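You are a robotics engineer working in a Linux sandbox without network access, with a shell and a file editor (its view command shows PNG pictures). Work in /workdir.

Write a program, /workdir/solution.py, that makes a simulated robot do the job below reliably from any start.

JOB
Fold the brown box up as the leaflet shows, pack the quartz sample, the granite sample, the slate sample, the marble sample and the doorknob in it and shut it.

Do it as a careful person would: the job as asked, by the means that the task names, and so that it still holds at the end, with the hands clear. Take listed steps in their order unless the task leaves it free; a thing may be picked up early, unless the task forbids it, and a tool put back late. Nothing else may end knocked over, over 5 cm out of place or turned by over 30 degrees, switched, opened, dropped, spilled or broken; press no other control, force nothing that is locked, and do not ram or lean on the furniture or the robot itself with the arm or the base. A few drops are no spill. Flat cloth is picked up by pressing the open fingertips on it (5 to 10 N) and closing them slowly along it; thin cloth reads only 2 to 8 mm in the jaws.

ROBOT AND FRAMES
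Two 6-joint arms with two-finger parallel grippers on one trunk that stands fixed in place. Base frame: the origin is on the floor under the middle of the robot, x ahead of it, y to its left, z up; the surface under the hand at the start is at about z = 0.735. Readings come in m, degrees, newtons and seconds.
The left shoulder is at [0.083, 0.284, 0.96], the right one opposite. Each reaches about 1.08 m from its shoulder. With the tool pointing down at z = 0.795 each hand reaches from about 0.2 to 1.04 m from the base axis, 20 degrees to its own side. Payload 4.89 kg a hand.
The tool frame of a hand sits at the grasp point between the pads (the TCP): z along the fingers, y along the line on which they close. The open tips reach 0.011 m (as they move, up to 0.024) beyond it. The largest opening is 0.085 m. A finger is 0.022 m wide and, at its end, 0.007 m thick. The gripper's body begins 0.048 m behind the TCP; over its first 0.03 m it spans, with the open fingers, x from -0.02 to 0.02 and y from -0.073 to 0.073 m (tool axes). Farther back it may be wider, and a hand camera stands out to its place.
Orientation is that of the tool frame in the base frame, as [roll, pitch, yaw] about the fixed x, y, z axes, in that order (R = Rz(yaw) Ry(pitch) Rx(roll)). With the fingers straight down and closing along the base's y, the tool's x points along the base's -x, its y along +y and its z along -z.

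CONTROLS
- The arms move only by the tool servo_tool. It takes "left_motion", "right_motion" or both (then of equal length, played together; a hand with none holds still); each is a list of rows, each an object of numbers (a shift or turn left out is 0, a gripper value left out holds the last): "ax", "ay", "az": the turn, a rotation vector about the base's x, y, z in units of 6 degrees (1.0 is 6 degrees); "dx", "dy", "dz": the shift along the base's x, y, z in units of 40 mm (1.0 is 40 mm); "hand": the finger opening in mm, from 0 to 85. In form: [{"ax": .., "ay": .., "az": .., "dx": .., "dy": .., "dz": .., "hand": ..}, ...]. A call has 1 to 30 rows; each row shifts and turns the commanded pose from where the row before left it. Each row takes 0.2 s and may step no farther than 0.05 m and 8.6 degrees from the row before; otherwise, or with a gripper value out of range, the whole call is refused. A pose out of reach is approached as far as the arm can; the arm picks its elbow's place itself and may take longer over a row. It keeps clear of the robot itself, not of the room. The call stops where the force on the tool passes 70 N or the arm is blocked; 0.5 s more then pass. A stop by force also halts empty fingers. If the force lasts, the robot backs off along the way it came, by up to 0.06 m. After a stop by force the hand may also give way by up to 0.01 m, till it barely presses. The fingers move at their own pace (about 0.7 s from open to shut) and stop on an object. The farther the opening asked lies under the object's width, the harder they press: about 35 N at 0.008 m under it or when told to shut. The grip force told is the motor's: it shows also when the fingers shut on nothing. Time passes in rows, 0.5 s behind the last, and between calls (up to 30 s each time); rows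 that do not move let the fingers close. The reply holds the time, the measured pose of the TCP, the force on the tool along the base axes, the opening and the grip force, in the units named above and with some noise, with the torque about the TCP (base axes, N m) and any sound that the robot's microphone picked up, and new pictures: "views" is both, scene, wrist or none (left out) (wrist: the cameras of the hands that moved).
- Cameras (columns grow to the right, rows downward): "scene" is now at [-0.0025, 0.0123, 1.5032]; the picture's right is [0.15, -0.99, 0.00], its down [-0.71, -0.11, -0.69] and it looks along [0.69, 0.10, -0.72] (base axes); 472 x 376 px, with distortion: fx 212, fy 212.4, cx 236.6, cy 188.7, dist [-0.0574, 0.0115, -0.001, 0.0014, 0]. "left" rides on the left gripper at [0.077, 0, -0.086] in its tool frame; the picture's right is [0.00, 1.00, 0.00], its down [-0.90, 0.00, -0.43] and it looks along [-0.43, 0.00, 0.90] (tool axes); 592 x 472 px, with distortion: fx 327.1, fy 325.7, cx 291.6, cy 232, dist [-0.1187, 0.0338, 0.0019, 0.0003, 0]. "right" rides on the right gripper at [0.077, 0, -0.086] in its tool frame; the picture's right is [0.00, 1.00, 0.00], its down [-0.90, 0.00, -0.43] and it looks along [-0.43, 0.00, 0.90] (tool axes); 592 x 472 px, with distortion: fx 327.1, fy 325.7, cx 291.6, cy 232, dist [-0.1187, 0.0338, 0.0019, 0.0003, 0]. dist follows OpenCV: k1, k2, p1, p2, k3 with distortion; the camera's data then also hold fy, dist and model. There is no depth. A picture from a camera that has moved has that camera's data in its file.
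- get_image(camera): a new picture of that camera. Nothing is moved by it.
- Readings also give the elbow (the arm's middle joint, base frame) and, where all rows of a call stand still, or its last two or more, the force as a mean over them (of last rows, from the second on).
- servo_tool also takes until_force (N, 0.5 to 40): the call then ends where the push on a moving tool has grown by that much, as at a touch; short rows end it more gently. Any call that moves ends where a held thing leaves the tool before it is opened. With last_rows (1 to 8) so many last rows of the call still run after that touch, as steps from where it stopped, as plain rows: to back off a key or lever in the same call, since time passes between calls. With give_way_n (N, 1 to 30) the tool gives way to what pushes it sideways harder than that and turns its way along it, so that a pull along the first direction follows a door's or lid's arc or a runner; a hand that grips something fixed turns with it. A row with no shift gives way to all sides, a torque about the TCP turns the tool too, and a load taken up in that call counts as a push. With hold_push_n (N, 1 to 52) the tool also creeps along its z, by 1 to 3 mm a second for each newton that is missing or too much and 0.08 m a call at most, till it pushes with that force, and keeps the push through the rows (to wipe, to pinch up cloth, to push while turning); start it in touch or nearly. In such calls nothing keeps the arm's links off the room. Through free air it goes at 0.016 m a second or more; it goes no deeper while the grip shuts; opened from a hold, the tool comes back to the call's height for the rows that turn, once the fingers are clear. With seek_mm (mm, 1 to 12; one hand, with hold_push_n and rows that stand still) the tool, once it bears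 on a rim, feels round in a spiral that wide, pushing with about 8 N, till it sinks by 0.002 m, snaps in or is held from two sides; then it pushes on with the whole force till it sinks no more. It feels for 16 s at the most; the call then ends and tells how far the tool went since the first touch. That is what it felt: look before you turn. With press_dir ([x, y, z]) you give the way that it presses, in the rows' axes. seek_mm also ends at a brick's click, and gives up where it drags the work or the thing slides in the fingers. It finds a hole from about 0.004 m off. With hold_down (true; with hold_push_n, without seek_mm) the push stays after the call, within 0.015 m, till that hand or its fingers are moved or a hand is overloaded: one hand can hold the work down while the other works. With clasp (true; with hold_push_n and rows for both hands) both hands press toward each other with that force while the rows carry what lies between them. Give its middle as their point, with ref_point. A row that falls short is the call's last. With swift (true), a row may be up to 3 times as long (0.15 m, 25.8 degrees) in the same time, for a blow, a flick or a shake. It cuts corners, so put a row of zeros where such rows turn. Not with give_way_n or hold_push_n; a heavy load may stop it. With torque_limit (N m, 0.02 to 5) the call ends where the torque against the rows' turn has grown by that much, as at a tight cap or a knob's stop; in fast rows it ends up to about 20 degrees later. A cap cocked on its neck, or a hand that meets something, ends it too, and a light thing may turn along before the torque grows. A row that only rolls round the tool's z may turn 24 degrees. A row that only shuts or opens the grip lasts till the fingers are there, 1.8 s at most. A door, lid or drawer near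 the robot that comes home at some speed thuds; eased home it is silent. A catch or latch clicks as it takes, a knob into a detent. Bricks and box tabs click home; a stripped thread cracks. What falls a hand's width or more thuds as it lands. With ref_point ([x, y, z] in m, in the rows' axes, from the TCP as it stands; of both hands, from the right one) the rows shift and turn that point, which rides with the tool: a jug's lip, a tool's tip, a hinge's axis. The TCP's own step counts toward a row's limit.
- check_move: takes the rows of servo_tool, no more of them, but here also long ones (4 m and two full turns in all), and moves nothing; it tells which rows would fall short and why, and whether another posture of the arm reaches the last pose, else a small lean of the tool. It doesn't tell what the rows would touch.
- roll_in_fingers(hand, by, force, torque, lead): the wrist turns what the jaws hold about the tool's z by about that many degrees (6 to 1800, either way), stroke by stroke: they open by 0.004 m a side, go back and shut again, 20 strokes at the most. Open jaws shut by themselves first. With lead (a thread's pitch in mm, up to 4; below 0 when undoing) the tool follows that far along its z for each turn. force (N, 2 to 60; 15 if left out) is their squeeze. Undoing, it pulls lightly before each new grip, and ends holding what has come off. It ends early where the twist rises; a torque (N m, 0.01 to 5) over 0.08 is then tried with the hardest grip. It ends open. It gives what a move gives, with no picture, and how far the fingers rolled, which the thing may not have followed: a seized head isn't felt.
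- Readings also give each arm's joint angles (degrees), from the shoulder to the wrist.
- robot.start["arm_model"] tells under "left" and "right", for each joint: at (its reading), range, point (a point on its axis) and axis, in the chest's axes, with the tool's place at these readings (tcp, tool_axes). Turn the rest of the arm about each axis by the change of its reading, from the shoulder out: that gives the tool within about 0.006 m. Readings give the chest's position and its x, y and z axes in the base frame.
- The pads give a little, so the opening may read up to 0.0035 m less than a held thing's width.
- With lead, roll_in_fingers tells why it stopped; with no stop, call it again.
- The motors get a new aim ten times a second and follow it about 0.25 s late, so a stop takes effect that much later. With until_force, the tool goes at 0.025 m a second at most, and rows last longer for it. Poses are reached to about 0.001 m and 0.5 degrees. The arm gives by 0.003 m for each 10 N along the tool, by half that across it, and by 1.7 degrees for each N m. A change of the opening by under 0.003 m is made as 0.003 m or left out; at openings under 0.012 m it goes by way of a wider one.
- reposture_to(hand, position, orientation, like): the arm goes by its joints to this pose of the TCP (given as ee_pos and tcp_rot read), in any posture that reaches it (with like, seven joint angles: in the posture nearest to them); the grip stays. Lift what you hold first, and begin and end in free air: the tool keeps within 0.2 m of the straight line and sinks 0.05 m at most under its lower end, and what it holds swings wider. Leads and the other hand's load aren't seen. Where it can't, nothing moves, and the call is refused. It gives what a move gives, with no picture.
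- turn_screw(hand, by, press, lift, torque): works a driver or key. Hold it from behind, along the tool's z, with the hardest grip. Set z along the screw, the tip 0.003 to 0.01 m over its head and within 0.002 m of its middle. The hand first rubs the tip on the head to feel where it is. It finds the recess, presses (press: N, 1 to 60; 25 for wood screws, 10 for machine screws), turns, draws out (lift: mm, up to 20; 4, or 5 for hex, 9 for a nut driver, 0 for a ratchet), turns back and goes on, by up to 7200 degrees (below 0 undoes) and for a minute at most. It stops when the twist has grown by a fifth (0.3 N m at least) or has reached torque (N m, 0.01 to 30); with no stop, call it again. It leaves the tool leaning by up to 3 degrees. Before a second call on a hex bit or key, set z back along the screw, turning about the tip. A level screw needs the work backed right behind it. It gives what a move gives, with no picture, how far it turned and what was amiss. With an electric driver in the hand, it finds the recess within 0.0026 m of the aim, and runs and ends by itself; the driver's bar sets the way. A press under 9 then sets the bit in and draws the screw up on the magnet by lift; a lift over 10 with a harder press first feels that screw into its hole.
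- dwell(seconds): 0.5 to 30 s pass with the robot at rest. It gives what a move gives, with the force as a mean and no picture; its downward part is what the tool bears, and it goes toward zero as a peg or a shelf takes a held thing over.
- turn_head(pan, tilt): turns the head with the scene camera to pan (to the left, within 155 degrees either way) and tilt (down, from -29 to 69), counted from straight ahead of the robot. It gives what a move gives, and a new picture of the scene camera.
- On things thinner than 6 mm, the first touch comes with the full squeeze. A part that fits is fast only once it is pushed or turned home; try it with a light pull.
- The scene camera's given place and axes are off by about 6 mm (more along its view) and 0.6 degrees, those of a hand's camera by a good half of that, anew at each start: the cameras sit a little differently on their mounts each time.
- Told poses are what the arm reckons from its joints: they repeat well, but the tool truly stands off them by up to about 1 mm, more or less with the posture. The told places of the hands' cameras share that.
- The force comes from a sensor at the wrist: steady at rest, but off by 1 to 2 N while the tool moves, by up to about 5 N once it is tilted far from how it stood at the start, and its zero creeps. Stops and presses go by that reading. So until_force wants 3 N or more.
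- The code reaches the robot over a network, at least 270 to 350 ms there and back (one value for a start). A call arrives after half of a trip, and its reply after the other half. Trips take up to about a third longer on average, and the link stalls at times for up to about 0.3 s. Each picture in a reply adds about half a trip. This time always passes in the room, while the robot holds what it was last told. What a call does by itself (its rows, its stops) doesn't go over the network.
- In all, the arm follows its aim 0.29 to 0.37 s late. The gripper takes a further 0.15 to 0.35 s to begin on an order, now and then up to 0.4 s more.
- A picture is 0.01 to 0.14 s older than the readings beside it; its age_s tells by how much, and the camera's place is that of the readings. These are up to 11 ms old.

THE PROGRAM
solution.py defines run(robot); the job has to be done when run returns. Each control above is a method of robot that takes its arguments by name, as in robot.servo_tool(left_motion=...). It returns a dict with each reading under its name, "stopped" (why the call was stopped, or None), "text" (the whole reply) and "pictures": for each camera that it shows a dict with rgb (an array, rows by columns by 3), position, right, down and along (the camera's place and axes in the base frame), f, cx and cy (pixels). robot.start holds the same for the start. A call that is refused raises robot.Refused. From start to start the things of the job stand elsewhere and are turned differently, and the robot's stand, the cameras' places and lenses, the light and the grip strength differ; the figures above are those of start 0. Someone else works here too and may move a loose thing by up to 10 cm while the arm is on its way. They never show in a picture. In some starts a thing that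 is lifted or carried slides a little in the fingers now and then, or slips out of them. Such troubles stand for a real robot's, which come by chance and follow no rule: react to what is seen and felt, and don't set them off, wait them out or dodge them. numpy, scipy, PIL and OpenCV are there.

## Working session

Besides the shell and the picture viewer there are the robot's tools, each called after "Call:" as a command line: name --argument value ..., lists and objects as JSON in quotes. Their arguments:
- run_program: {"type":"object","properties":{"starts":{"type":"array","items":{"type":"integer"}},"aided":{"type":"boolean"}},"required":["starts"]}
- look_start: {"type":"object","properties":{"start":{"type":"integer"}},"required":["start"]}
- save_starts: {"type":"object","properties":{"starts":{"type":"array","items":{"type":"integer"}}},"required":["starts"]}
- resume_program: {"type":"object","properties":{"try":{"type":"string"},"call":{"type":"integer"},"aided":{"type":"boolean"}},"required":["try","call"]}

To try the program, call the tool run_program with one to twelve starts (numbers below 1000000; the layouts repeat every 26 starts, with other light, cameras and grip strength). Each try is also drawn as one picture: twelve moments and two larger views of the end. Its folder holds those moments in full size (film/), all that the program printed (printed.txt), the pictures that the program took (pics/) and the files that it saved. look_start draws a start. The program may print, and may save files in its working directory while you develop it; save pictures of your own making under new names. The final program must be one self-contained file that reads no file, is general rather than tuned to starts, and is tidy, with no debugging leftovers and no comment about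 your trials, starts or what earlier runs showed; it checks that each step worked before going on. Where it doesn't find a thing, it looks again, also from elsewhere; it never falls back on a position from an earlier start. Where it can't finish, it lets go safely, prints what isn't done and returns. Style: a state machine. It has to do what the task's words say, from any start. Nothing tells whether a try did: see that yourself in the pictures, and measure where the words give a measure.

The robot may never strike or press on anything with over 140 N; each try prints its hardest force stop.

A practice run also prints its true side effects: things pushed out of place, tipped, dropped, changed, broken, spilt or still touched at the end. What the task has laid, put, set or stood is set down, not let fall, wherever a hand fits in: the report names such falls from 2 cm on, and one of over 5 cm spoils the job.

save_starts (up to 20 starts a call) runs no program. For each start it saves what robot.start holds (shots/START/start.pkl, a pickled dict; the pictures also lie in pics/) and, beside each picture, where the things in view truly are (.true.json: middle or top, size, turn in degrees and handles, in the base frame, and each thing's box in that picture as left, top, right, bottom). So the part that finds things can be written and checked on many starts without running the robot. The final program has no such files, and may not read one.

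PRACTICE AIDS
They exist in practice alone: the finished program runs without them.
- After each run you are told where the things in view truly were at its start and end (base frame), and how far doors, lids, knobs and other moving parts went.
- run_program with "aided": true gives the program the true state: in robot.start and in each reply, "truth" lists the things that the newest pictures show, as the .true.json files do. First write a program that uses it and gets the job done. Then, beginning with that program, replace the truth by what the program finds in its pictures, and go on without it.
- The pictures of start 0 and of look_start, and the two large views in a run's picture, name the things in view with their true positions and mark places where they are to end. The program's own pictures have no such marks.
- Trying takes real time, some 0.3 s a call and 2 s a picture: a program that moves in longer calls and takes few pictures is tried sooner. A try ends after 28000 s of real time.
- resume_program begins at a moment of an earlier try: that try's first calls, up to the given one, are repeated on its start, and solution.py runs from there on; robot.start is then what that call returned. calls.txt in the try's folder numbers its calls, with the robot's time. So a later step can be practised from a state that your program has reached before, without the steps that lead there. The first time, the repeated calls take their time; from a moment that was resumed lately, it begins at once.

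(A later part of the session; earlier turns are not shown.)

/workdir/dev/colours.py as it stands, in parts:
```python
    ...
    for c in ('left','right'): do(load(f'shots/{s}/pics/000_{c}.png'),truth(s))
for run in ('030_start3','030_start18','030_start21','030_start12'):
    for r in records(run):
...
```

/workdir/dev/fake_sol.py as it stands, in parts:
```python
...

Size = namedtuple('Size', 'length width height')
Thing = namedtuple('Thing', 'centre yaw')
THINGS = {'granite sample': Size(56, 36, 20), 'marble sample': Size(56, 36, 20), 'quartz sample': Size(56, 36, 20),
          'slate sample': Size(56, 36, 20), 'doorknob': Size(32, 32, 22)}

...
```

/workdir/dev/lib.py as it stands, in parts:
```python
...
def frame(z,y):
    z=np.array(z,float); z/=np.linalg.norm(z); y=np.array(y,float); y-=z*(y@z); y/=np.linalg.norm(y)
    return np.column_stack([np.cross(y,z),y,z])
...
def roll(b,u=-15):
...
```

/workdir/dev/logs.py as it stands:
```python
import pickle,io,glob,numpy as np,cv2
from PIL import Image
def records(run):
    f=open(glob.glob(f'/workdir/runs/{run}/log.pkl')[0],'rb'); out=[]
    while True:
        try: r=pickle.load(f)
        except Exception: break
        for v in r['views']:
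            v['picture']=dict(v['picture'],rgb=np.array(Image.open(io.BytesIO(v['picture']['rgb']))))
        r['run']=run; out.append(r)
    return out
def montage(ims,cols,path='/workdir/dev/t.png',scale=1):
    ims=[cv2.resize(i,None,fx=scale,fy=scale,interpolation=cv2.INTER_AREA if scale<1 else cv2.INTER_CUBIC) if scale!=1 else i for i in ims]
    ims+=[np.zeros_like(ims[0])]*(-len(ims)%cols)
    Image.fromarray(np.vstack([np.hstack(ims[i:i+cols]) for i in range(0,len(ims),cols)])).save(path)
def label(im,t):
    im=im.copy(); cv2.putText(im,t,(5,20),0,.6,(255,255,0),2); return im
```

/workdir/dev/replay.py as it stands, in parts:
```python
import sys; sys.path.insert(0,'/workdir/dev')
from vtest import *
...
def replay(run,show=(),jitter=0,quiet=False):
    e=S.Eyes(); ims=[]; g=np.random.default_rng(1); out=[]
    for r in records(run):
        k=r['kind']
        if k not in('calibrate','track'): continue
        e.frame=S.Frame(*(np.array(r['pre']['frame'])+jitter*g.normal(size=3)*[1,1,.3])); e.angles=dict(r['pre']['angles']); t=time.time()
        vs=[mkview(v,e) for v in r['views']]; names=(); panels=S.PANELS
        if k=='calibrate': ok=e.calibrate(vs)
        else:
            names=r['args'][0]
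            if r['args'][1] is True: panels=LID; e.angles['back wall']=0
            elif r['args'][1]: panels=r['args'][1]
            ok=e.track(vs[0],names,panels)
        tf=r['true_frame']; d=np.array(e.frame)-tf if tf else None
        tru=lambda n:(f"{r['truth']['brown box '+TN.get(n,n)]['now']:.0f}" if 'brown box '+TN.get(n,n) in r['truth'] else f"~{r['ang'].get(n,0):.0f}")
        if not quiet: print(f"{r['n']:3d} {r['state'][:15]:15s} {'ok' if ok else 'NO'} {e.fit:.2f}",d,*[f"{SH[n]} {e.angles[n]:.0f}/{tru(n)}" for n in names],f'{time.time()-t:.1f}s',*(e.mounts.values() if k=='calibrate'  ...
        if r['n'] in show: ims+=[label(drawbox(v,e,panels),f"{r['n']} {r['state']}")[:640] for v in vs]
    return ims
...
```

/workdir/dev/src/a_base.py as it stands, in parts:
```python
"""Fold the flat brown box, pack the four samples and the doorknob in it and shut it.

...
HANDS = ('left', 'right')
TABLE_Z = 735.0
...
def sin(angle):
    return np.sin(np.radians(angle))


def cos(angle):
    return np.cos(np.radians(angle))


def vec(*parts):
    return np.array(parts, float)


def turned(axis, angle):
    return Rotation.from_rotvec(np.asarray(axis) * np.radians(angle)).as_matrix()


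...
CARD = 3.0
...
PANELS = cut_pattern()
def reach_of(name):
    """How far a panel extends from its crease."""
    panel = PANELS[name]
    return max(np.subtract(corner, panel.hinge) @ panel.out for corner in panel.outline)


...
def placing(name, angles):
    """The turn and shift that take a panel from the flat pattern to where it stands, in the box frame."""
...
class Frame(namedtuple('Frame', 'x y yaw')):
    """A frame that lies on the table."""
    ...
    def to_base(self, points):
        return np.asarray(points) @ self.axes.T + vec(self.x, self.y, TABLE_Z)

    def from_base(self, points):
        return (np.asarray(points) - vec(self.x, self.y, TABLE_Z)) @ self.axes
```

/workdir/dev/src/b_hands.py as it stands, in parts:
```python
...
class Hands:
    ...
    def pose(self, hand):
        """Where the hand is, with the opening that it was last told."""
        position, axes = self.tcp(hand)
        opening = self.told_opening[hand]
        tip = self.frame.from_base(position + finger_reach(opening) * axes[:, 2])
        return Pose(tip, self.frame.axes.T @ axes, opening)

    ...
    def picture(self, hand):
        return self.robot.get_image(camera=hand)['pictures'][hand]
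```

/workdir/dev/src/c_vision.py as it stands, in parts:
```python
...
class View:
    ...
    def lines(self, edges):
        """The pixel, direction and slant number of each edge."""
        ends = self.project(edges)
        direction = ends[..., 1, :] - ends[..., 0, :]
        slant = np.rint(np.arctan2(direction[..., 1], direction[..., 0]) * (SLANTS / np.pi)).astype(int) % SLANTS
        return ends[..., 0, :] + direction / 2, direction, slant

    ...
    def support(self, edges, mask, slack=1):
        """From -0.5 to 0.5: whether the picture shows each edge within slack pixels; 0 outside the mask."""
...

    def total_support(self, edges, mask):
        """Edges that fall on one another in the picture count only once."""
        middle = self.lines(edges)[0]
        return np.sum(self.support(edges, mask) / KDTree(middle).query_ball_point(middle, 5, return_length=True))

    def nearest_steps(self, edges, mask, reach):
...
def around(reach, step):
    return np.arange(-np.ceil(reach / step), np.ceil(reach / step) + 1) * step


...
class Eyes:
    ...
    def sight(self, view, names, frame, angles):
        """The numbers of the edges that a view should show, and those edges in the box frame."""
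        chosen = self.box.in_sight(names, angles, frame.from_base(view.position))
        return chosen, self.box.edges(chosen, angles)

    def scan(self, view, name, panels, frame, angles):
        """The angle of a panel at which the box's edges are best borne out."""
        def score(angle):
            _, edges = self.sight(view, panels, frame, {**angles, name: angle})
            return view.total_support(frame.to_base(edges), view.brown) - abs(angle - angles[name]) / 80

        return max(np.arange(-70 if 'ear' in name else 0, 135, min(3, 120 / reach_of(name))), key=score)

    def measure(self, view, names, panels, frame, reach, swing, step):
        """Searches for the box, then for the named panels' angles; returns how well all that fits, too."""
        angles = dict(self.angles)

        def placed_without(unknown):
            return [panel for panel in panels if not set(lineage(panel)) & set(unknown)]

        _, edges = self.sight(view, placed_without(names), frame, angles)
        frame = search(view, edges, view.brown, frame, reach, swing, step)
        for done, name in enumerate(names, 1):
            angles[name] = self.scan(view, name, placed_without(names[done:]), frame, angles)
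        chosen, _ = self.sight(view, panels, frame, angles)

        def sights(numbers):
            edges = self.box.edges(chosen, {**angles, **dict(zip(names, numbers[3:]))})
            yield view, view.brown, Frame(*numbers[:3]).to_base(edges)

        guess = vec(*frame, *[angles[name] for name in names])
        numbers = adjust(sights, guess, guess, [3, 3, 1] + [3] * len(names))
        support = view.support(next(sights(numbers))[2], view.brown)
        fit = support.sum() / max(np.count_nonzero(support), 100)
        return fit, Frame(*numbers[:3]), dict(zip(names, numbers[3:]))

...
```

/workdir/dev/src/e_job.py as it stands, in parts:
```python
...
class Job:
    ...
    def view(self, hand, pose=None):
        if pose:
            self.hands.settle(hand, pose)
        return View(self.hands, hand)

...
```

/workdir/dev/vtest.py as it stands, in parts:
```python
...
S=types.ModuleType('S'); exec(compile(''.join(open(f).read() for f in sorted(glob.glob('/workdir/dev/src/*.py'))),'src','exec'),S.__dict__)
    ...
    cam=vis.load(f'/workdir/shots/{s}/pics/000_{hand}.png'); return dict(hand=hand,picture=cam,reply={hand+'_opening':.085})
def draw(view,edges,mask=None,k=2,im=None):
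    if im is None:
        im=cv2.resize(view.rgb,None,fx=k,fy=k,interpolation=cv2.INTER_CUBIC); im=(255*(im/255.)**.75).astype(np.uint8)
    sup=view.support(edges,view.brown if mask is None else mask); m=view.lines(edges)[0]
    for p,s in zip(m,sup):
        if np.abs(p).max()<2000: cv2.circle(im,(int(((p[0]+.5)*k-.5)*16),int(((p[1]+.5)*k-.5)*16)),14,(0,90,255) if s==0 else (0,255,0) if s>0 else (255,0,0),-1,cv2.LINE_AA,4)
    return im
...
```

```bash
cd /workdir && python3 - <<'E'
p='dev/src/c_vision.py'; s=open(p).read()
a=s.index("    def scan(self"); b=s.index("    def measure(")
s=s[:a]+'''    def scan(self, view, name, panels, frame, angles):
        """The angle of a panel at which the box's edges are best borne out."""
        def score(angle, slack):
            _, edges = self.sight(view, panels, frame, {**angles, name: angle})
            return view.total_support(frame.to_base(edges), view.brown, slack) - abs(angle - angles[name]) / 80

        step = min(4, 150 / reach_of(name))
        rough = sorted(np.arange(-70 if 'ear' in name else 0, 135, step), key=lambda angle: -score(angle, 2))[:5]
        return max(np.unique(np.add.outer(rough, around(step / 2, step / 4)).round(3)), key=lambda angle: score(angle, 0))

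'''+s[b:]
s=s.replace("def total_support(self, edges, mask):","def total_support(self, edges, mask, slack):").replace("self.support(edges, mask) / KDTree(middle).query_ball_point(middle, 5, return_length=True))","self.support(edges, mask, slack) / crowd)").replace("""        middle = self.lines(edges)[0]
        return np.sum(""","""        middle = self.lines(edges)[0]
        crowd = KDTree(middle).query_ball_point(middle, 5, return_length=True)
        return np.sum(""")
open(p,'w').write(s)
E
cat > /tmp/r.py <<'E'
import sys; sys.path.insert(0,'/workdir/dev')
from replay import *
ims=replay('030_start3',show=(18,64,135,214,235),jitter=2)
montage([ims[0],ims[3]]+ims[4:],2,scale=.8)
E
python3 /tmp/r.py > /tmp/a.txt & cd /workdir; python3 dev/replay.py 030_start21 ; wait; cat /tmp/a.txt
```

```text
-- 030_start21
 18 calibrate       ok 0.29 [-0.3  1.  -0.1] 3.4s [-1.9 -2.3 -6.5 -0.1  0.3  0.3] [-2.7 -6.8  1.  -0.2 -0.2  0.5]
 34 fold_far_side   ok 0.32 [ 0.3  0.  -0.1] fs 89/88 1.0s
 44 fold_near_side  ok 0.29 [-1.   0.7 -0. ] ns 95/91 fs 88/88 nfe -30/~-29 ffe -31/-31 2.7s
 52 fold_front_ears ok 0.35 [-0.6  0.9 -0.1] ns 84/84 fs 83/83 nfe 80/81 ffe 83/83 2.7s
 60 square_sides    ok 0.37 [-0.4  0.7 -0.1] ns 91/91 fs 92/92 nfe 81/81 ffe 82/83 2.8s
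 65 raise_front     ok 0.22 [1.6 0.8 0.3] F 81/41 1.3s
 83 lock_front      ok 0.36 [-1.2  0.5 -0.3] F 90/90 1.0s
 91 shift_box       ok 0.26 [ 0.1  0.5 -0.2] nbe -30/~-29 fbe -33/-31 1.7s
101 fold_back_ears  ok 0.29 [-0.5  0.2 -0.3] nbe 95/93 fbe 94/92 1.7s
107 raise_back      ok 0.30 [-1.6  0.1 -0.4] B 34/~89 1.1s
114 hold_lid        ok 0.29 [-0.1  0.5 -0. ] 0.6s
136 fold_wings      ok 0.32 [-0.3 -0.1 -0.1] nw 98/99 fw 98/98 1.1s
149 fold_flap       ok 0.35 [-0.6 -0.2 -0.2] fl 65/64 0.8s
156 free_lid        ok 0.30 [-2.4  0.6  0.4] B 29/~27 1.1s
218 pack            ok 0.32 [-1.3  0.6  0.4] B 28/~27 1.2s
225 swing_lid       ok 0.35 [-0.5  0.2 -0.1] B 40/51 lid 50/34 2.4s
239 shut_lid        ok 0.29 [ 2.5  0.3 -0.7] lid 90/90 1.7s
244 slide_back      ok 0.30 [ 2.   0.  -0.4] lid 93/91 1.7s
 18 calibrate       ok 0.32 [-0.3  1.2  0.3] 3.3s [-0.7  1.3  6.3  0.   0.3 -0.6] [-5.1 -1.3  0.1 -0.4  0.1 -0.3]
 33 fold_far_side   ok 0.30 [-0.2  0.   0.6] fs 87/86 1.1s
 43 fold_near_side  ok 0.32 [-0.7  0.9  0.5] ns 92/92 fs 86/86 nfe -32/~-32 ffe -23/-23 2.9s
 51 fold_front_ears ok 0.32 [-0.7  1.1  0.5] ns 84/85 fs 82/82 nfe 80/82 ffe 82/82 2.6s
 59 square_sides    ok 0.33 [-1.   1.   0.6] ns 93/92 fs 90/90 nfe 81/82 ffe 81/82 2.6s
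 64 raise_front     ok 0.21 [2.4 1.4 1.1] F 82/41 1.0s
 82 lock_front      ok 0.33 [-0.9  0.6  0.3] F 89/90 1.0s
 90 shift_box       ok 0.27 [-0.1  0.6  0.8] nbe -33/~-32 fbe -25/-23 1.9s
100 fold_back_ears  ok 0.27 [0.4 0.7 0.3] nbe 93/92 fbe 95/92 1.8s
106 raise_back      ok 0.27 [ 2.3 -0.6  0.3] B 33/~89 1.2s
113 hold_lid        ok 0.31 [0.8 0.7 0.3] 0.6s
135 fold_wings      ok 0.30 [ 2.2 -0.1  0.5] nw 99/99 fw 98/98 1.2s
148 fold_flap       ok 0.30 [2.  0.  0.4] fl 65/64 0.9s
152 free_lid        ok 0.32 [-0.4  0.6  0.4] B 29/~27 1.1s
214 pack            ok 0.31 [1.7 0.8 0.5] B 28/~27 1.1s
221 swing_lid       ok 0.33 [-0.3  0.3  0. ] B 41/51 lid 49/34 2.2s
235 shut_lid        ok 0.29 [2.8 0.6 0.5] lid 95/93 1.9s
240 slide_back      ok 0.28 [2.7 0.6 0.1] lid 95/93 1.9s
```

View /workdir/dev/t.png

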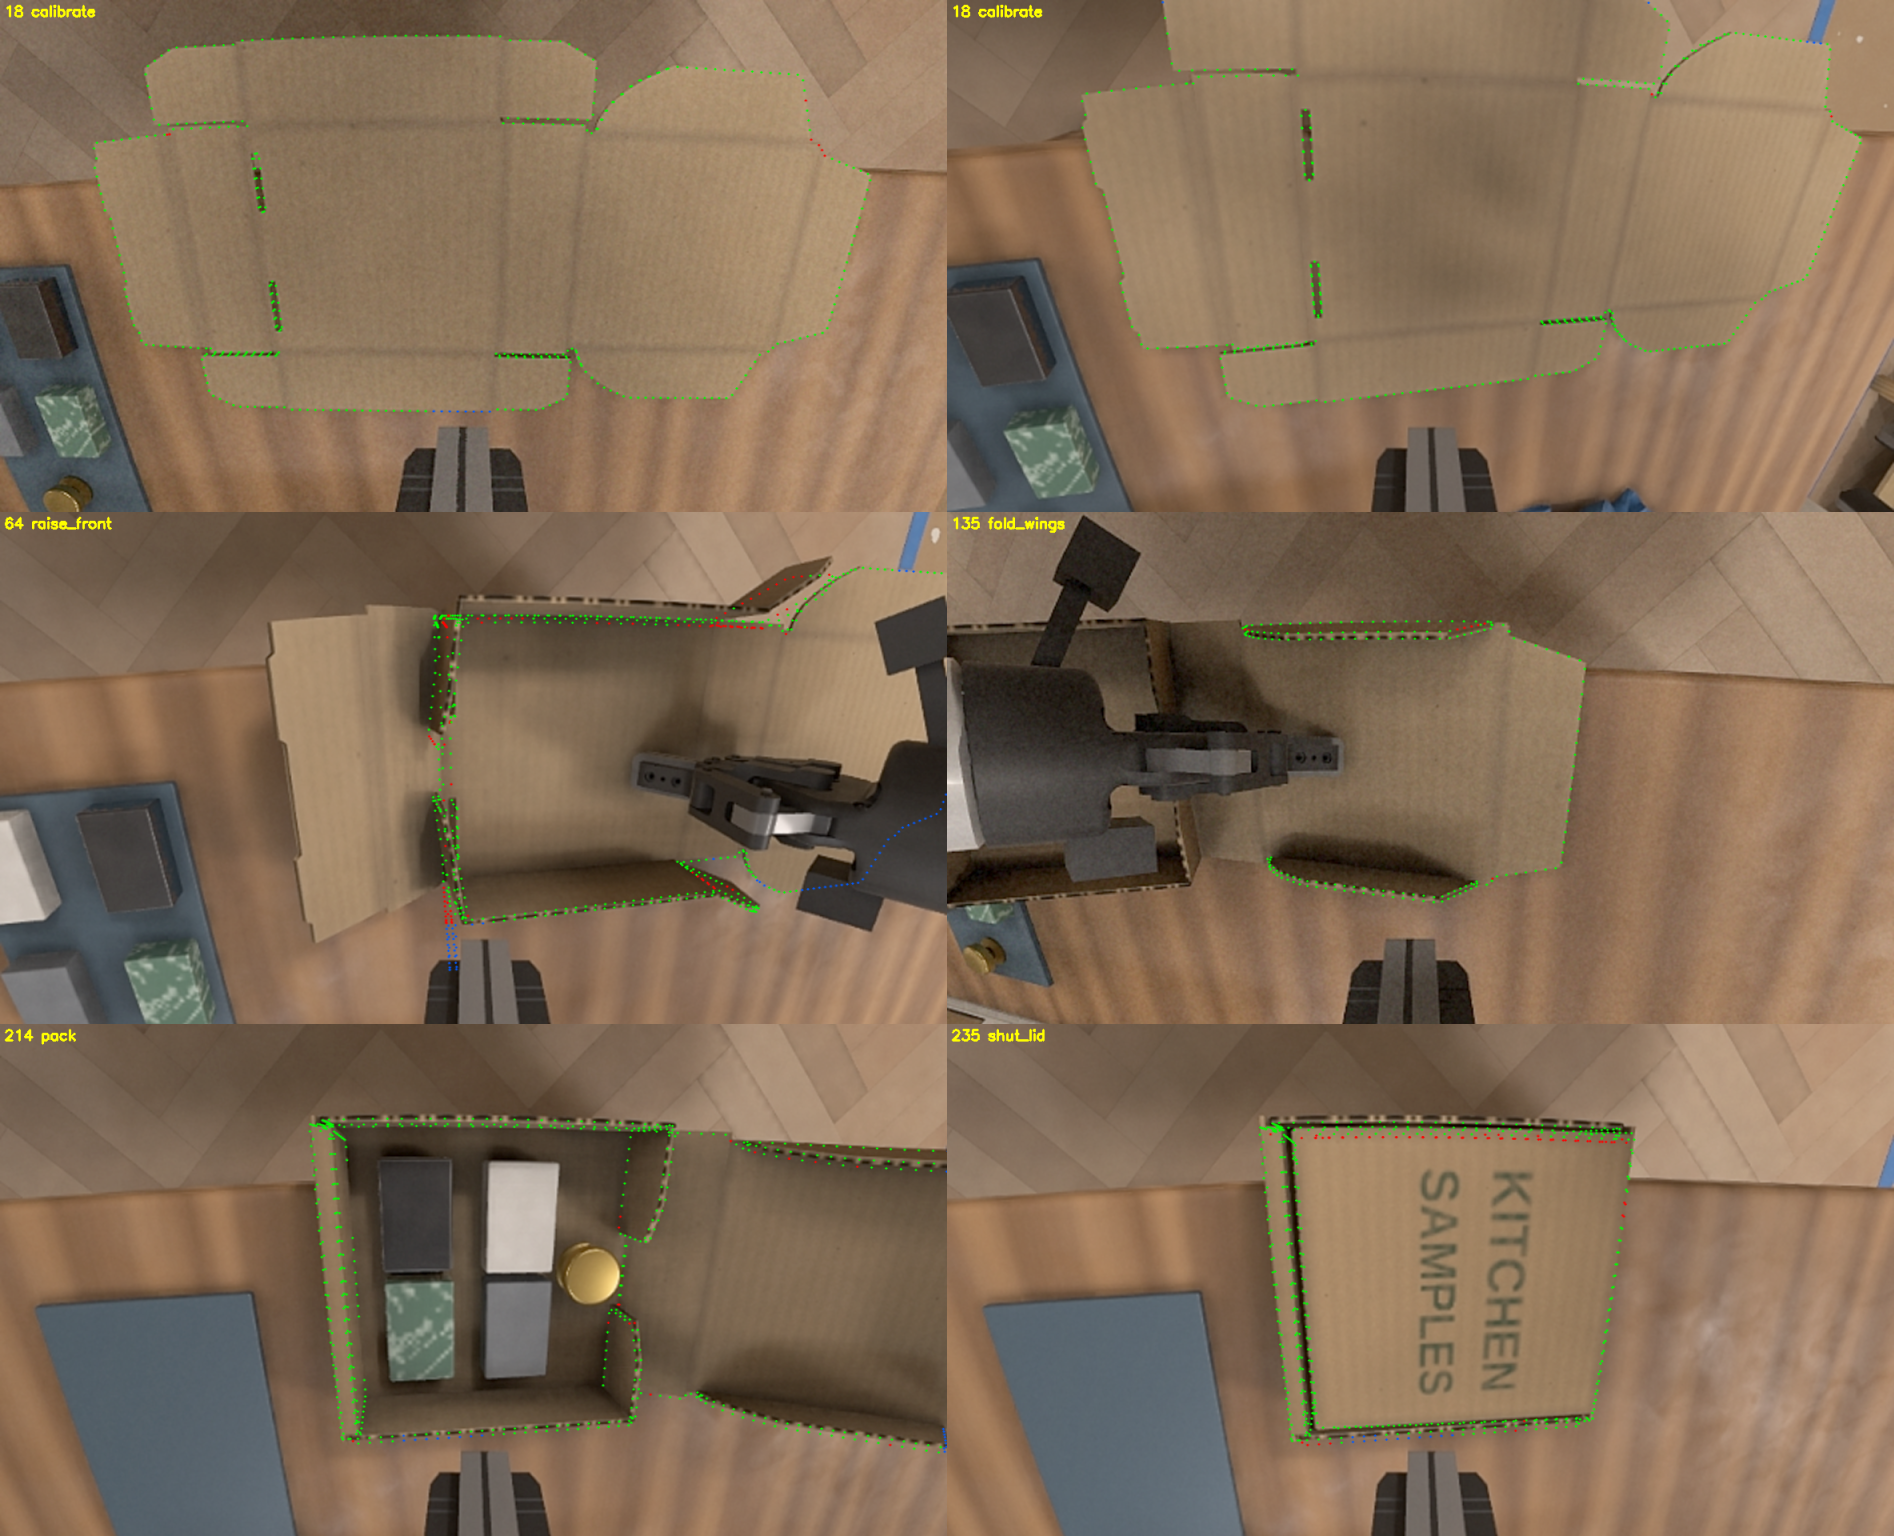

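```bash
cd /workdir && cat > dev/src/c_vision.py <<'E'

# ------------------------------------------------------------------ seeing lines

SLANTS = np.arange(0, 180, 15)
BROWN, BLUE = -0.22, -0.73      # limits of a colour's warmth, counted from that of card and wood


def tints(rgb, floor):
    """Log brightness, redness and yellowness."""
    red, green, blue = np.moveaxis(np.log(rgb + floor), -1, 0)
    return np.dstack([green, red - green, green - blue])


def bell(slant, length, width):
    """A filter that smooths along a line of this slant, and each tap's distance from that line."""
    row, column = np.mgrid[-10:11, -10:11]
    along, across = column * cos(slant) + row * sin(slant), row * cos(slant) - column * sin(slant)
    weights = np.exp(-((along / length) ** 2 + (across / width) ** 2) / 2)
    return weights / weights.sum(), across


def beside(image, slant, distance):
    return [np.roll(image, (round(way * cos(slant)), round(-way * sin(slant))), (0, 1)) for way in (-distance, distance)]


def sharp_steps(image, slant):
    """The height of the colour step across a line of this slant; soft slopes, such as shadows, count little."""
    weights = np.multiply(*bell(slant, 3.5, 1))
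    steps = np.linalg.norm(cv2.filter2D(image, -1, weights / weights[weights > 0].sum()), axis=-1)
    return np.maximum(steps - np.minimum(*beside(steps, slant, 3.4)), 0)


def dashed_lines(image, slant):
    """How strongly a narrow line of this slant is dashed, as the cut edge of corrugated card is."""
    ripple = np.abs(cv2.filter2D(image, -1, bell(slant, 0.8, 0.8)[0] - bell(slant, 3, 0.8)[0]))
    ripple = cv2.filter2D(ripple, -1, bell(slant, 5, 0.9)[0])
    return np.maximum(ripple - np.maximum(*beside(ripple, slant, 4.5)), 0)


def clear_of_gripper(shape, opening):
    """The part of a hand camera's picture that its own fingers do not hide."""
    mask, inner = np.ones(shape, np.uint8), 1.3 * opening
    top = 264 + inner / 7
    finger = np.array([(inner - 9, top), (inner + 42, top), (inner + 70, 330), (305, 430 - 0.7 * inner), (305, 480),
                       (-5, 480), (-5, 415), (inner - 32, 415), (inner - 20, 300)])
    for side in (-1, 1):
        cv2.fillPoly(mask, [(finger * (side, 1) + (shape[1] / 2 - 2, 0)).astype(np.int32)], 0)
    return mask > 0


class View:
    """A hand camera's picture. Its mount is the camera's error: a shift and a turn in its own axes."""

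    def __init__(self, hand, picture, opening, mount):
        self.hand = hand
        self.told = 1000 * np.array(picture['position']), np.transpose([picture[k] for k in ('right', 'down', 'along')])
        self.focus, self.centre = vec(picture['f'], picture['fy']), vec(picture['cx'], picture['cy'])
        self.distortion = picture['dist']
        self.remount(mount)
        rgb = picture['rgb'].astype(np.float32)
        self.clear = clear_of_gripper(rgb.shape[:2], opening)
        self.colour = tints(cv2.GaussianBlur(rgb, (0, 0), 2), 4)
        self.colour -= np.median(self.colour[self.clear & (self.colour[..., 1:].sum(-1) > 0.3)], axis=0)
        self.warmth = self.colour[..., 1:].sum(-1)
        brown = self.clear & ndimage.binary_erosion(self.warmth > BROWN, iterations=3)
        weighted = tints(rgb, 15) * np.float32([1, 3, 2])
        steps = np.array([sharp_steps(weighted, slant) for slant in SLANTS])
        faint = 0.025 + 1.5 * np.percentile(steps[:, brown], 80)
        self.outlines = Cue(self, steps, 2 * faint, self.clear)
        self.card_outlines = Cue(self, steps, faint, brown)
        self.dashes = Cue(self, np.array([dashed_lines(weighted[..., 0], slant) for slant in SLANTS]), 0.015, brown)

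    def remount(self, mount):
        position, axes = self.told
        self.position = position + axes @ mount[:3]
        self.axes = axes @ Rotation.from_rotvec(mount[3:], degrees=True).as_matrix()

    def project(self, points):
        local = (points - self.position) @ self.axes
        depth = np.maximum(local[..., 2], 20)
        x, y = local[..., 0] / depth, local[..., 1] / depth
        k1, k2, p1, p2, k3 = self.distortion
        square = x * x + y * y
        gain = 1 + square * (k1 + square * (k2 + square * k3)) + 2 * (p1 * y + p2 * x)
        return np.stack([x * gain + p2 * square, y * gain + p1 * square], axis=-1) * self.focus + self.centre

    def cells(self, pixels):
        rows, columns = self.clear.shape
        return (np.clip(pixels[..., 1] + 0.5, 0, rows - 1).astype(int),
                np.clip(pixels[..., 0] + 0.5, 0, columns - 1).astype(int))

    def at(self, image, points):
        """What a map of the picture holds at these points."""
        return image[self.cells(self.project(points))]


class Cue:
    """How strongly a view shows one kind of line at each slant and pixel. A model's edge is a pair of near points."""

    def __init__(self, view, strength, faint, mask):
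        self.view, self.strength, self.faint, self.spread = view, strength, faint, {}
        self.mask = ndimage.binary_erosion(mask, iterations=2)

    def lines(self, edges):
        """The pixel, direction and slant number of each edge."""
        ends = self.view.project(edges)
        direction = ends[..., 1, :] - ends[..., 0, :]
        slant = np.rint(np.arctan2(direction[..., 1], direction[..., 0]) / np.pi * len(SLANTS)).astype(int)
        return ends[..., 0, :] + direction / 2, direction, slant % len(SLANTS)

    def shares(self, edges):
        """Edges that fall on one another in the picture share one vote."""
        pixels = self.lines(edges)[0]
        return 1 / np.maximum(KDTree(pixels).query_ball_point(pixels, 5, return_length=True), 1)

    def clarity(self, strength):
        return strength / (strength + self.faint)

    def support(self, edges, slack=1):
        """From -0.5 to 0.5: whether the picture shows each edge within slack pixels; 0 where it cannot tell."""
        if slack not in self.spread:
            kernel = np.ones((2 * slack + 1,) * 2, np.uint8)
            self.spread[slack] = np.array([self.clarity(cv2.dilate(layer, kernel)) - 0.5
                                           for layer in self.strength]) * self.mask
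        pixels, _, slant = self.lines(edges)
        return self.spread[slack][(slant, *self.view.cells(pixels))]

    def nearest(self, edges, reach):
        """For each edge: the pixel of the line that the picture shows nearby, its normal and its weight."""
        pixels, direction, slant = self.lines(edges)
        normal = direction[:, ::-1] * (-1, 1) / (np.linalg.norm(direction, axis=1, keepdims=True) + 1e-6)
        offsets = np.arange(-reach - 1, reach + 1.1, 0.5)
        probes = pixels[:, None] + offsets[:, None] * normal[:, None]
        profile = ndimage.map_coordinates(
            self.strength, [slant[:, None] + 0 * offsets, probes[..., 1], probes[..., 0]], order=1)
        before, here, after = profile[:, :-4], profile[:, 2:-2], profile[:, 4:]
        merit = self.clarity(here) * (here > before) * (here >= after) * np.exp(-(offsets[2:-2] / reach) ** 2)
        best = np.arange(len(edges)), merit.argmax(axis=1)
        bend = np.minimum(before[best] - 2 * here[best] + after[best], -1e-6)
        offset = offsets[2:-2][best[1]] + np.clip((before[best] - after[best]) / (2 * bend), -0.5, 0.5)
        weight = self.clarity(here[best]) ** 2 * (merit[best] > 0) * self.mask[self.view.cells(pixels)]
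        return pixels + offset[:, None] * normal, normal, weight * self.shares(edges)


def grid(*ranges):
    return np.stack(np.meshgrid(*ranges, indexing='ij'), axis=-1).reshape(-1, len(ranges))


def around(reach, step):
    return np.arange(-np.ceil(reach / step), np.ceil(reach / step) + 1) * step


def edges_along(corners, spacing):
    """Edges spread over the sides of a polygon."""
    edges = []
    for start, end in zip(np.array(corners, float), np.roll(corners, -1, axis=0)):
        length = np.linalg.norm(end - start)
        count = round(length / spacing)
        edges += [start + (end - start) * ((k + 0.5) / count + vec(-1, 1) / length)[:, None] for k in range(count)]
    return np.array(edges)


def laid_at(points, frames):
    """The points of a shape in the base frame, for each of many frames."""
    frames = np.reshape(frames, (-1,) + (1,) * (points.ndim - 1) + (3,))
    c, s, (u, v, z) = cos(frames[..., 2]), sin(frames[..., 2]), np.moveaxis(points, -1, 0)
    return np.stack([frames[..., 0] + c * u - s * v, frames[..., 1] + s * u + c * v, TABLE_Z + z + 0 * c], axis=-1)


def laid(shape, frame):
    """A shape is a list of cues, each with the edges that it should show."""
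    return [(cue, frame.to_base(edges)) for cue, edges in shape]


def votes(shape, slack=1):
    return np.concatenate([cue.support(edges, slack) * cue.shares(edges) for cue, edges in shape])


def fit_of(shape):
    """The mean support of those edges that can be judged, lessened if they are few."""
    judged = sum((cue.support(edges) != 0) @ cue.shares(edges) for cue, edges in shape)
    return votes(shape).sum() / max(judged, 20)


def search(shape, guess, reach, swing, step):
    """The frame within reach and swing of a guess at which a shape is best borne out, from coarse to fine."""
    view, outline = shape[0][0].view, shape[0][1]
    pivot = outline.mean(axis=(0, 1)) * (1, 1, 0)
    middle, radius = guess.to_base(pivot), np.sqrt(2 * np.mean((outline - pivot)[..., :2] ** 2))
    steps, scale = vec(step, step, np.degrees(step / radius)), view.focus[0] / np.linalg.norm(view.position - middle)
    frames = vec(*middle[:2], guess.yaw) + grid(around(reach, step), around(reach, step), around(swing, steps[2]))
    parts = [(cue, edges - pivot, cue.shares(guess.to_base(edges))) for cue, edges in shape]
    while True:
        skip, slack = 1 + len(outline) * len(frames) // 3000000, round(0.55 * steps[0] * scale)
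        scores = [sum(cue.support(laid_at(edges[::skip], some), slack) @ shares[::skip] for cue, edges, shares in parts)
                  for some in np.array_split(frames, 1 + len(frames) // 1000)]
        frames = frames[np.argsort(-np.concatenate(scores))[:30]]
        if steps[0] < 1:
            x, y, yaw = frames[0]
            return Frame(*(vec(x, y, 0) - turned(Z, yaw) @ pivot)[:2], yaw)
        steps /= 2
        frames = np.unique((frames[:, None] + grid(*[(-1, 0, 1)] * 3) * steps).reshape(-1, 3).round(4), axis=0)


def adjust(shape_for, guess, expected, leeway):
    """Least squares: the numbers for which shape_for(numbers), in the base frame, lies on the pictures' lines."""
    def pixels(numbers):
        return np.concatenate([cue.lines(edges)[0] for cue, edges in shape_for(numbers)])

    numbers, stiffness = np.array(guess, float), np.asarray(leeway, float) ** -2
    for reach in (3, 3, 2, 2, 2):
        found = [cue.nearest(edges, reach) for cue, edges in shape_for(numbers)]
        targets, normals, weights = map(np.concatenate, zip(*found))
        here = pixels(numbers)
        misses = np.sum((targets - here) * normals, axis=1)
        slopes = np.array([np.sum((pixels(numbers + 0.1 * unit) - here) * normals, axis=1) / 0.1
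                           for unit in np.eye(len(numbers))])
        weighted = slopes * weights / (1 + (2.5 * misses / reach) ** 2)
        numbers += np.linalg.solve(weighted @ slopes.T + np.diag(stiffness),
                                   weighted @ misses + stiffness * (expected - numbers))
    return numbers


# ------------------------------------------------------------------ seeing the box

SLOTS = [[(s * u, v) for u, v in ((23.5, -78), (60, -78), (60, -73.5), (23.5, -73.5))] for s in (-1, 1)]
NUMBER = {name: number for number, name in enumerate(PANELS)}


def lineage(name):
    return [name] + lineage(PANELS[name].parent) if name else []


class BoxModel:
    """The edges of both faces of each panel and the dashed middle of its cut edges, and which of them can be seen."""

    CORNER, FINENESS = vec(-130, -190), 3

    def __init__(self):
        self.pattern = np.full((520 * self.FINENESS, 260 * self.FINENESS), -1, np.int8)
        outlines = [(NUMBER[name], panel.outline) for name, panel in PANELS.items()]
        for number, outline in outlines + [(-1, slot) for slot in SLOTS]:
            cv2.fillPoly(self.pattern, [np.rint((outline - self.CORNER) * self.FINENESS).astype(np.int32)], number)
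        parts = [(number, edges_along([(u, v, z) for u, v in outline], 6))
                 for number, outline in outlines + [(NUMBER['base'], slot) for slot in SLOTS] for z in (0, 1.5, CARD)]
        flat = np.concatenate([edges for _, edges in parts])
        owner = np.concatenate([[number] * len(edges) for number, edges in parts])
        middle, along = flat.mean(axis=1), (flat[:, 1] - flat[:, 0]) / 2
        neighbours = np.array([self.panel_at(middle + side * np.cross(along, Z)) for side in (-1, 1)])
        crease = np.where(neighbours.min(axis=0) >= 0, neighbours.max(axis=0), -1)
        inner_corner, dashed = (crease >= 0) & (middle[:, 2] == CARD), middle[:, 2] == 1.5
        flat[inner_corner] += np.array([vec(*panel.out, 0) for panel in PANELS.values()])[owner[inner_corner], None] * 1.6
        keep = np.where(dashed, (crease < 0) & (np.abs(along[:, 1]) > 0.7), ~inner_corner | (crease == owner))
        self.flat, self.owner, self.crease, self.dashed = flat[keep], owner[keep], crease[keep], dashed[keep]

    def panel_at(self, points):
        cells = np.clip(np.rint((points[..., :2] - self.CORNER) * self.FINENESS), 0,
                        np.subtract(self.pattern.shape[::-1], 1)).astype(int)
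        return self.pattern[cells[..., 1], cells[..., 0]]

    def posed(self, angles):
        """Each panel's turn and shift, and all edges in the box frame."""
        turns, shifts = map(np.array, zip(*[placing(name, angles) for name in PANELS]))
        return turns, shifts, self.flat @ turns[self.owner].transpose(0, 2, 1) + shifts[self.owner, None]

    def in_sight(self, view, panels, frame, angles):
        """For each cue, the numbers of those edges of the panels that it should show."""
        turns, shifts, edges = self.posed(angles)
        folded = np.array([abs(angles[name]) > 25 for name in PANELS] + [True])
        chosen = np.flatnonzero(np.isin(self.owner, [NUMBER[name] for name in panels]) & folded[self.crease])
        starts = (edges[chosen].mean(axis=1) - shifts[:, None]) @ turns
        rays = (frame.from_base(view.position) - shifts[:, None]) @ turns - starts
        rays /= np.linalg.norm(rays, axis=-1, keepdims=True)
        hidden = self.dashed[chosen] & (np.abs(rays[self.owner[chosen], np.arange(len(chosen)), 2]) > 0.75)
        for face in (0, CARD):
            way = (face - starts[..., 2]) / (rays[..., 2] + 1e-9)
            met = self.panel_at(starts + way[..., None] * rays) == np.arange(len(PANELS))[:, None]
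            hidden |= np.any(met & (way > 0.5), axis=0)
        chosen = chosen[~hidden]
        return [(view.card_outlines, chosen[~self.dashed[chosen]]), (view.dashes, chosen[self.dashed[chosen]])]

    def shape(self, sight, angles):
        edges = self.posed(angles)[2]
        return [(cue, edges[chosen]) for cue, chosen in sight if len(chosen)]


# ------------------------------------------------------------------ seeing the things

Size = namedtuple('Size', 'length width height')
Thing = namedtuple('Thing', 'centre yaw')
THINGS = {'quartz sample': Size(56, 36, 20), 'granite sample': Size(56, 36, 20), 'slate sample': Size(56, 36, 20),
          'marble sample': Size(56, 36, 20), 'doorknob': Size(32, 32, 22)}


class Eyes:
    """What is known of the cameras' mounts, the box's place and its panels' angles."""

    MOUNT_LEEWAY = (3, 3, 5, 0.35, 0.35, 0.35)
    GOOD_FIT = 0.15

    def __init__(self):
        self.box = BoxModel()
        self.frame, self.angles = None, dict.fromkeys(PANELS, 0.0)
        self.mounts = {hand: np.zeros(6) for hand in HANDS}

    def shape(self, view, panels, frame, angles):
        return self.box.shape(self.box.in_sight(view, panels, frame, angles), angles)

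    def scan(self, view, name, panels, frame, angles):
        """The angle of a panel at which the box's edges are best borne out."""
        def score(angle, slack):
            shape = self.shape(view, panels, frame, {**angles, name: angle})
            return votes(laid(shape, frame), slack).sum() - abs(angle - angles[name]) / 80

        step = min(4, 150 / reach_of(name))
        rough = sorted(np.arange(-70 if 'ear' in name else 0, 135, step), key=lambda angle: -score(angle, 2))[:5]
        fine = np.unique(np.add.outer(rough, around(step / 2, step / 4)).round(3))
        return max(fine, key=lambda angle: score(angle, 0))

    def measure(self, view, names, panels, frame, reach, swing, step):
        """Searches for the box, then for the named panels' angles; returns how well all that fits, too."""
        def placed_without(unknown):
            return [panel for panel in panels if not set(lineage(panel)) & set(unknown)]

        def shape_for(numbers):
            return laid(self.box.shape(sight, {**angles, **dict(zip(names, numbers[3:]))}), Frame(*numbers[:3]))

        angles = dict(self.angles)
        frame = search(self.shape(view, placed_without(names), frame, angles), frame, reach, swing, step)
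        for done, name in enumerate(names, 1):
            angles[name] = self.scan(view, name, placed_without(names[done:]), frame, angles)
        sight = self.box.in_sight(view, panels, frame, angles)
        guess = vec(*frame, *[angles[name] for name in names])
        numbers = adjust(shape_for, guess, guess, [3, 3, 1] + [3] * len(names))
        return fit_of(shape_for(numbers)), Frame(*numbers[:3]), dict(zip(names, numbers[3:]))

    def track(self, view, names=(), panels=PANELS):
        """Finds the box near where it was or, failing that, farther off, and measures the named panels' angles."""
        for reach, swing, step in ((9, 3, 3), (120, 45, 8)):
            self.fit, frame, angles = self.measure(view, names, panels, self.frame, reach, swing, step)
            if self.fit > self.GOOD_FIT:
                self.frame = frame
                self.angles.update(angles)
                return True
        return False

    def find_blank(self, view):
        self.fit, frame, _ = self.measure(view, (), PANELS, Frame(760, 190, 0), 220, 50, 10)
        if self.fit > self.GOOD_FIT:
            self.frame = frame
        return self.fit > self.GOOD_FIT

    def calibrate(self, views):
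        """Fits the box's place and both cameras' mounts to several views of the box."""
        def shape_for(numbers):
            for view in views:
                view.remount(numbers[3:].reshape(2, 6)[HANDS.index(view.hand)])
            return laid(sum(shapes, []), Frame(*numbers[:3]))

        def pixels(shape):
            return np.concatenate([cue.lines(edges)[0] for cue, edges in shape]).ravel()

        def misses(numbers):
            return np.r_[(pixels(shape_for(numbers)) - seen) / 10, (numbers - expected) / leeway]

        shapes = [self.shape(view, PANELS, self.frame, self.angles) for view in views]
        seen = np.concatenate([pixels(laid(shape, search(shape, self.frame, 16, 3, 4))) for shape in shapes])
        expected, leeway = vec(*self.frame, *np.zeros(12)), vec(10, 10, 3, *self.MOUNT_LEEWAY * 2)
        numbers = optimize.least_squares(misses, expected, x_scale=leeway, max_nfev=5).x
        for _ in range(2):
            numbers = adjust(shape_for, numbers, expected, leeway)
        self.fit = min(fit_of([part]) for part in shape_for(numbers) if part[0] is part[0].view.card_outlines)
        if self.fit > self.GOOD_FIT:
            self.frame, self.mounts = Frame(*numbers[:3]), dict(zip(HANDS, numbers[3:].reshape(2, 6)))
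        return self.fit > self.GOOD_FIT
E
python3 - <<'E'
p='/workdir/dev/vtest.py'; s=open(p).read()
s=s[:s.index("def draw(")]+'''def draw(view,shape,k=2,im=None):
    if im is None:
        im=cv2.resize(view.rgb,None,fx=k,fy=k,interpolation=cv2.INTER_CUBIC); im=(255*(im/255.)**.75).astype(np.uint8)
    for cue,edges in shape:
        for p,s in zip(cue.lines(edges)[0],cue.support(edges)):
            c=(0,90,255) if s==0 else ((255,255,0) if s>0 else (255,0,255)) if cue is view.dashes else (0,255,0) if s>0 else (255,0,0)
            if np.abs(p).max()<2000: cv2.circle(im,(int(((p[0]+.5)*k-.5)*16),int(((p[1]+.5)*k-.5)*16)),14,c,-1,cv2.LINE_AA,4)
    return im
def drawbox(view,eyes,panels=None,k=2):
    return draw(view,S.laid(eyes.shape(view,panels or S.PANELS,eyes.frame,eyes.angles),eyes.frame),k=k)
'''
open(p,'w').write(s)
p='/workdir/dev/replay.py'; s=open(p).read()
s=s.replace("""            if r['args'][1] is True""","""            if r['state']=='raise_front' and len(names)==1: names=('near side','far side','near front ear','far front ear','front wall'); e.angles.update({'wall top':3,'inner wall':1})
            if r['args'][1] is True""")
open(p,'w').write(s)
E
python3 dev/replay.py 030_start3 > /tmp/a.txt & cd /workdir; python3 dev/replay.py 030_start21 ; wait; cat /tmp/a.txt
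```

```text
-- 030_start21
 18 calibrate       ok 0.25 [-0.4  0.9  0. ] 4.8s [-2.8 -2.4 -6.8 -0.1  0.4  0.3] [-2.5 -6.   0.9 -0.1 -0.1  0.4]
 34 fold_far_side   ok 0.34 [-0.   0.2 -0. ] fs 89/88 1.4s
 44 fold_near_side  ok 0.33 [-1.   0.7  0.1] ns 91/91 fs 88/88 nfe -29/~-29 ffe -31/-31 3.3s
 52 fold_front_ears ok 0.33 [-1.   0.8  0. ] ns 85/84 fs 83/83 nfe 81/81 ffe 82/83 3.1s
 60 square_sides    ok 0.34 [-0.6  0.7  0.1] ns 92/91 fs 91/92 nfe 81/81 ffe 82/83 3.0s
 65 raise_front     ok 0.33 [-1.   0.5 -0.1] ns 86/85 fs 86/87 nfe 81/81 ffe 83/83 F 41/41 3.3s
 83 lock_front      ok 0.33 [-0.5  0.7  0.1] F 90/90 1.4s
 91 shift_box       ok 0.27 [-0.1  0.2 -0.1] nbe -30/~-29 fbe -33/-31 2.5s
101 fold_back_ears  ok 0.26 [-0.8 -0.1 -0.2] nbe 96/93 fbe 95/92 2.2s
107 raise_back      ok 0.25 [-1.1 -0.3 -0.2] B 34/~89 1.4s
114 hold_lid        ok 0.31 [-0.   0.1  0.1] 0.9s
136 fold_wings      ok 0.32 [-0.1 -0.5 -0. ] nw 99/99 fw 99/98 1.6s
149 fold_flap       ok 0.30 [ 0.1 -1.7 -0. ] fl 64/64 1.2s
156 free_lid        ok 0.29 [-1.2  0.6 -0.2] B 26/~27 1.6s
218 pack            ok 0.31 [-1.   0.6 -0. ] B 26/~27 1.6s
225 swing_lid       ok 0.31 [-1.   0.3 -0.2] B 38/51 lid 52/34 2.9s
239 shut_lid        ok 0.33 [-0.8 -0.1 -0.3] lid 92/90 2.2s
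244 slide_back      ok 0.35 [-1.   0.  -0.2] lid 92/91 2.1s
-- 030_start3
 18 calibrate       ok 0.30 [-0.4  1.1  0.4] 4.8s [-1.3  0.5  5.9 -0.   0.3 -0.6] [-4.7 -0.4  0.1 -0.3  0.1 -0.4]
 33 fold_far_side   ok 0.29 [-0.4  0.6  0.6] fs 87/86 1.6s
 43 fold_near_side  ok 0.30 [-0.7  0.9  0.5] ns 92/92 fs 86/86 nfe -32/~-32 ffe -23/-23 3.2s
 51 fold_front_ears ok 0.31 [-0.8  1.   0.5] ns 85/85 fs 81/82 nfe 81/82 ffe 82/82 3.3s
 59 square_sides    ok 0.30 [-1.   0.9  0.6] ns 92/92 fs 89/90 nfe 81/82 ffe 81/82 3.2s
 64 raise_front     ok 0.30 [-0.7  0.8  0.6] ns 86/86 fs 85/86 nfe 82/82 ffe 82/82 F 41/41 3.6s
 82 lock_front      ok 0.29 [-0.3  0.4  0.7] F 90/90 1.7s
 90 shift_box       ok 0.28 [-0.5  0.3  0.8] nbe -33/~-32 fbe -25/-23 2.3s
100 fold_back_ears  ok 0.26 [-0.   0.3  0.3] nbe 94/92 fbe 95/92 2.4s
106 raise_back      ok 0.22 [ 1.8 -0.8  0.3] B 33/~89 1.5s
113 hold_lid        ok 0.31 [0.8 0.4 0.4] 1.0s
135 fold_wings      ok 0.34 [ 2.2 -0.2  0.6] nw 99/99 fw 99/98 1.6s
148 fold_flap       ok 0.30 [ 1.8 -1.3  0.5] fl 63/64 1.3s
152 free_lid        ok 0.28 [-0.2  0.4  0.3] B 26/~27 1.5s
214 pack            ok 0.29 [0.1 0.6 0.3] B 26/~27 1.6s
221 swing_lid       ok 0.29 [-0.7  0.7  0.1] B 50/51 lid 35/34 2.7s
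235 shut_lid        ok 0.35 [-0.   0.7  0.5] lid 93/93 2.3s
240 slide_back      ok 0.34 [-0.   0.7  0.2] lid 93/93 2.0s
```

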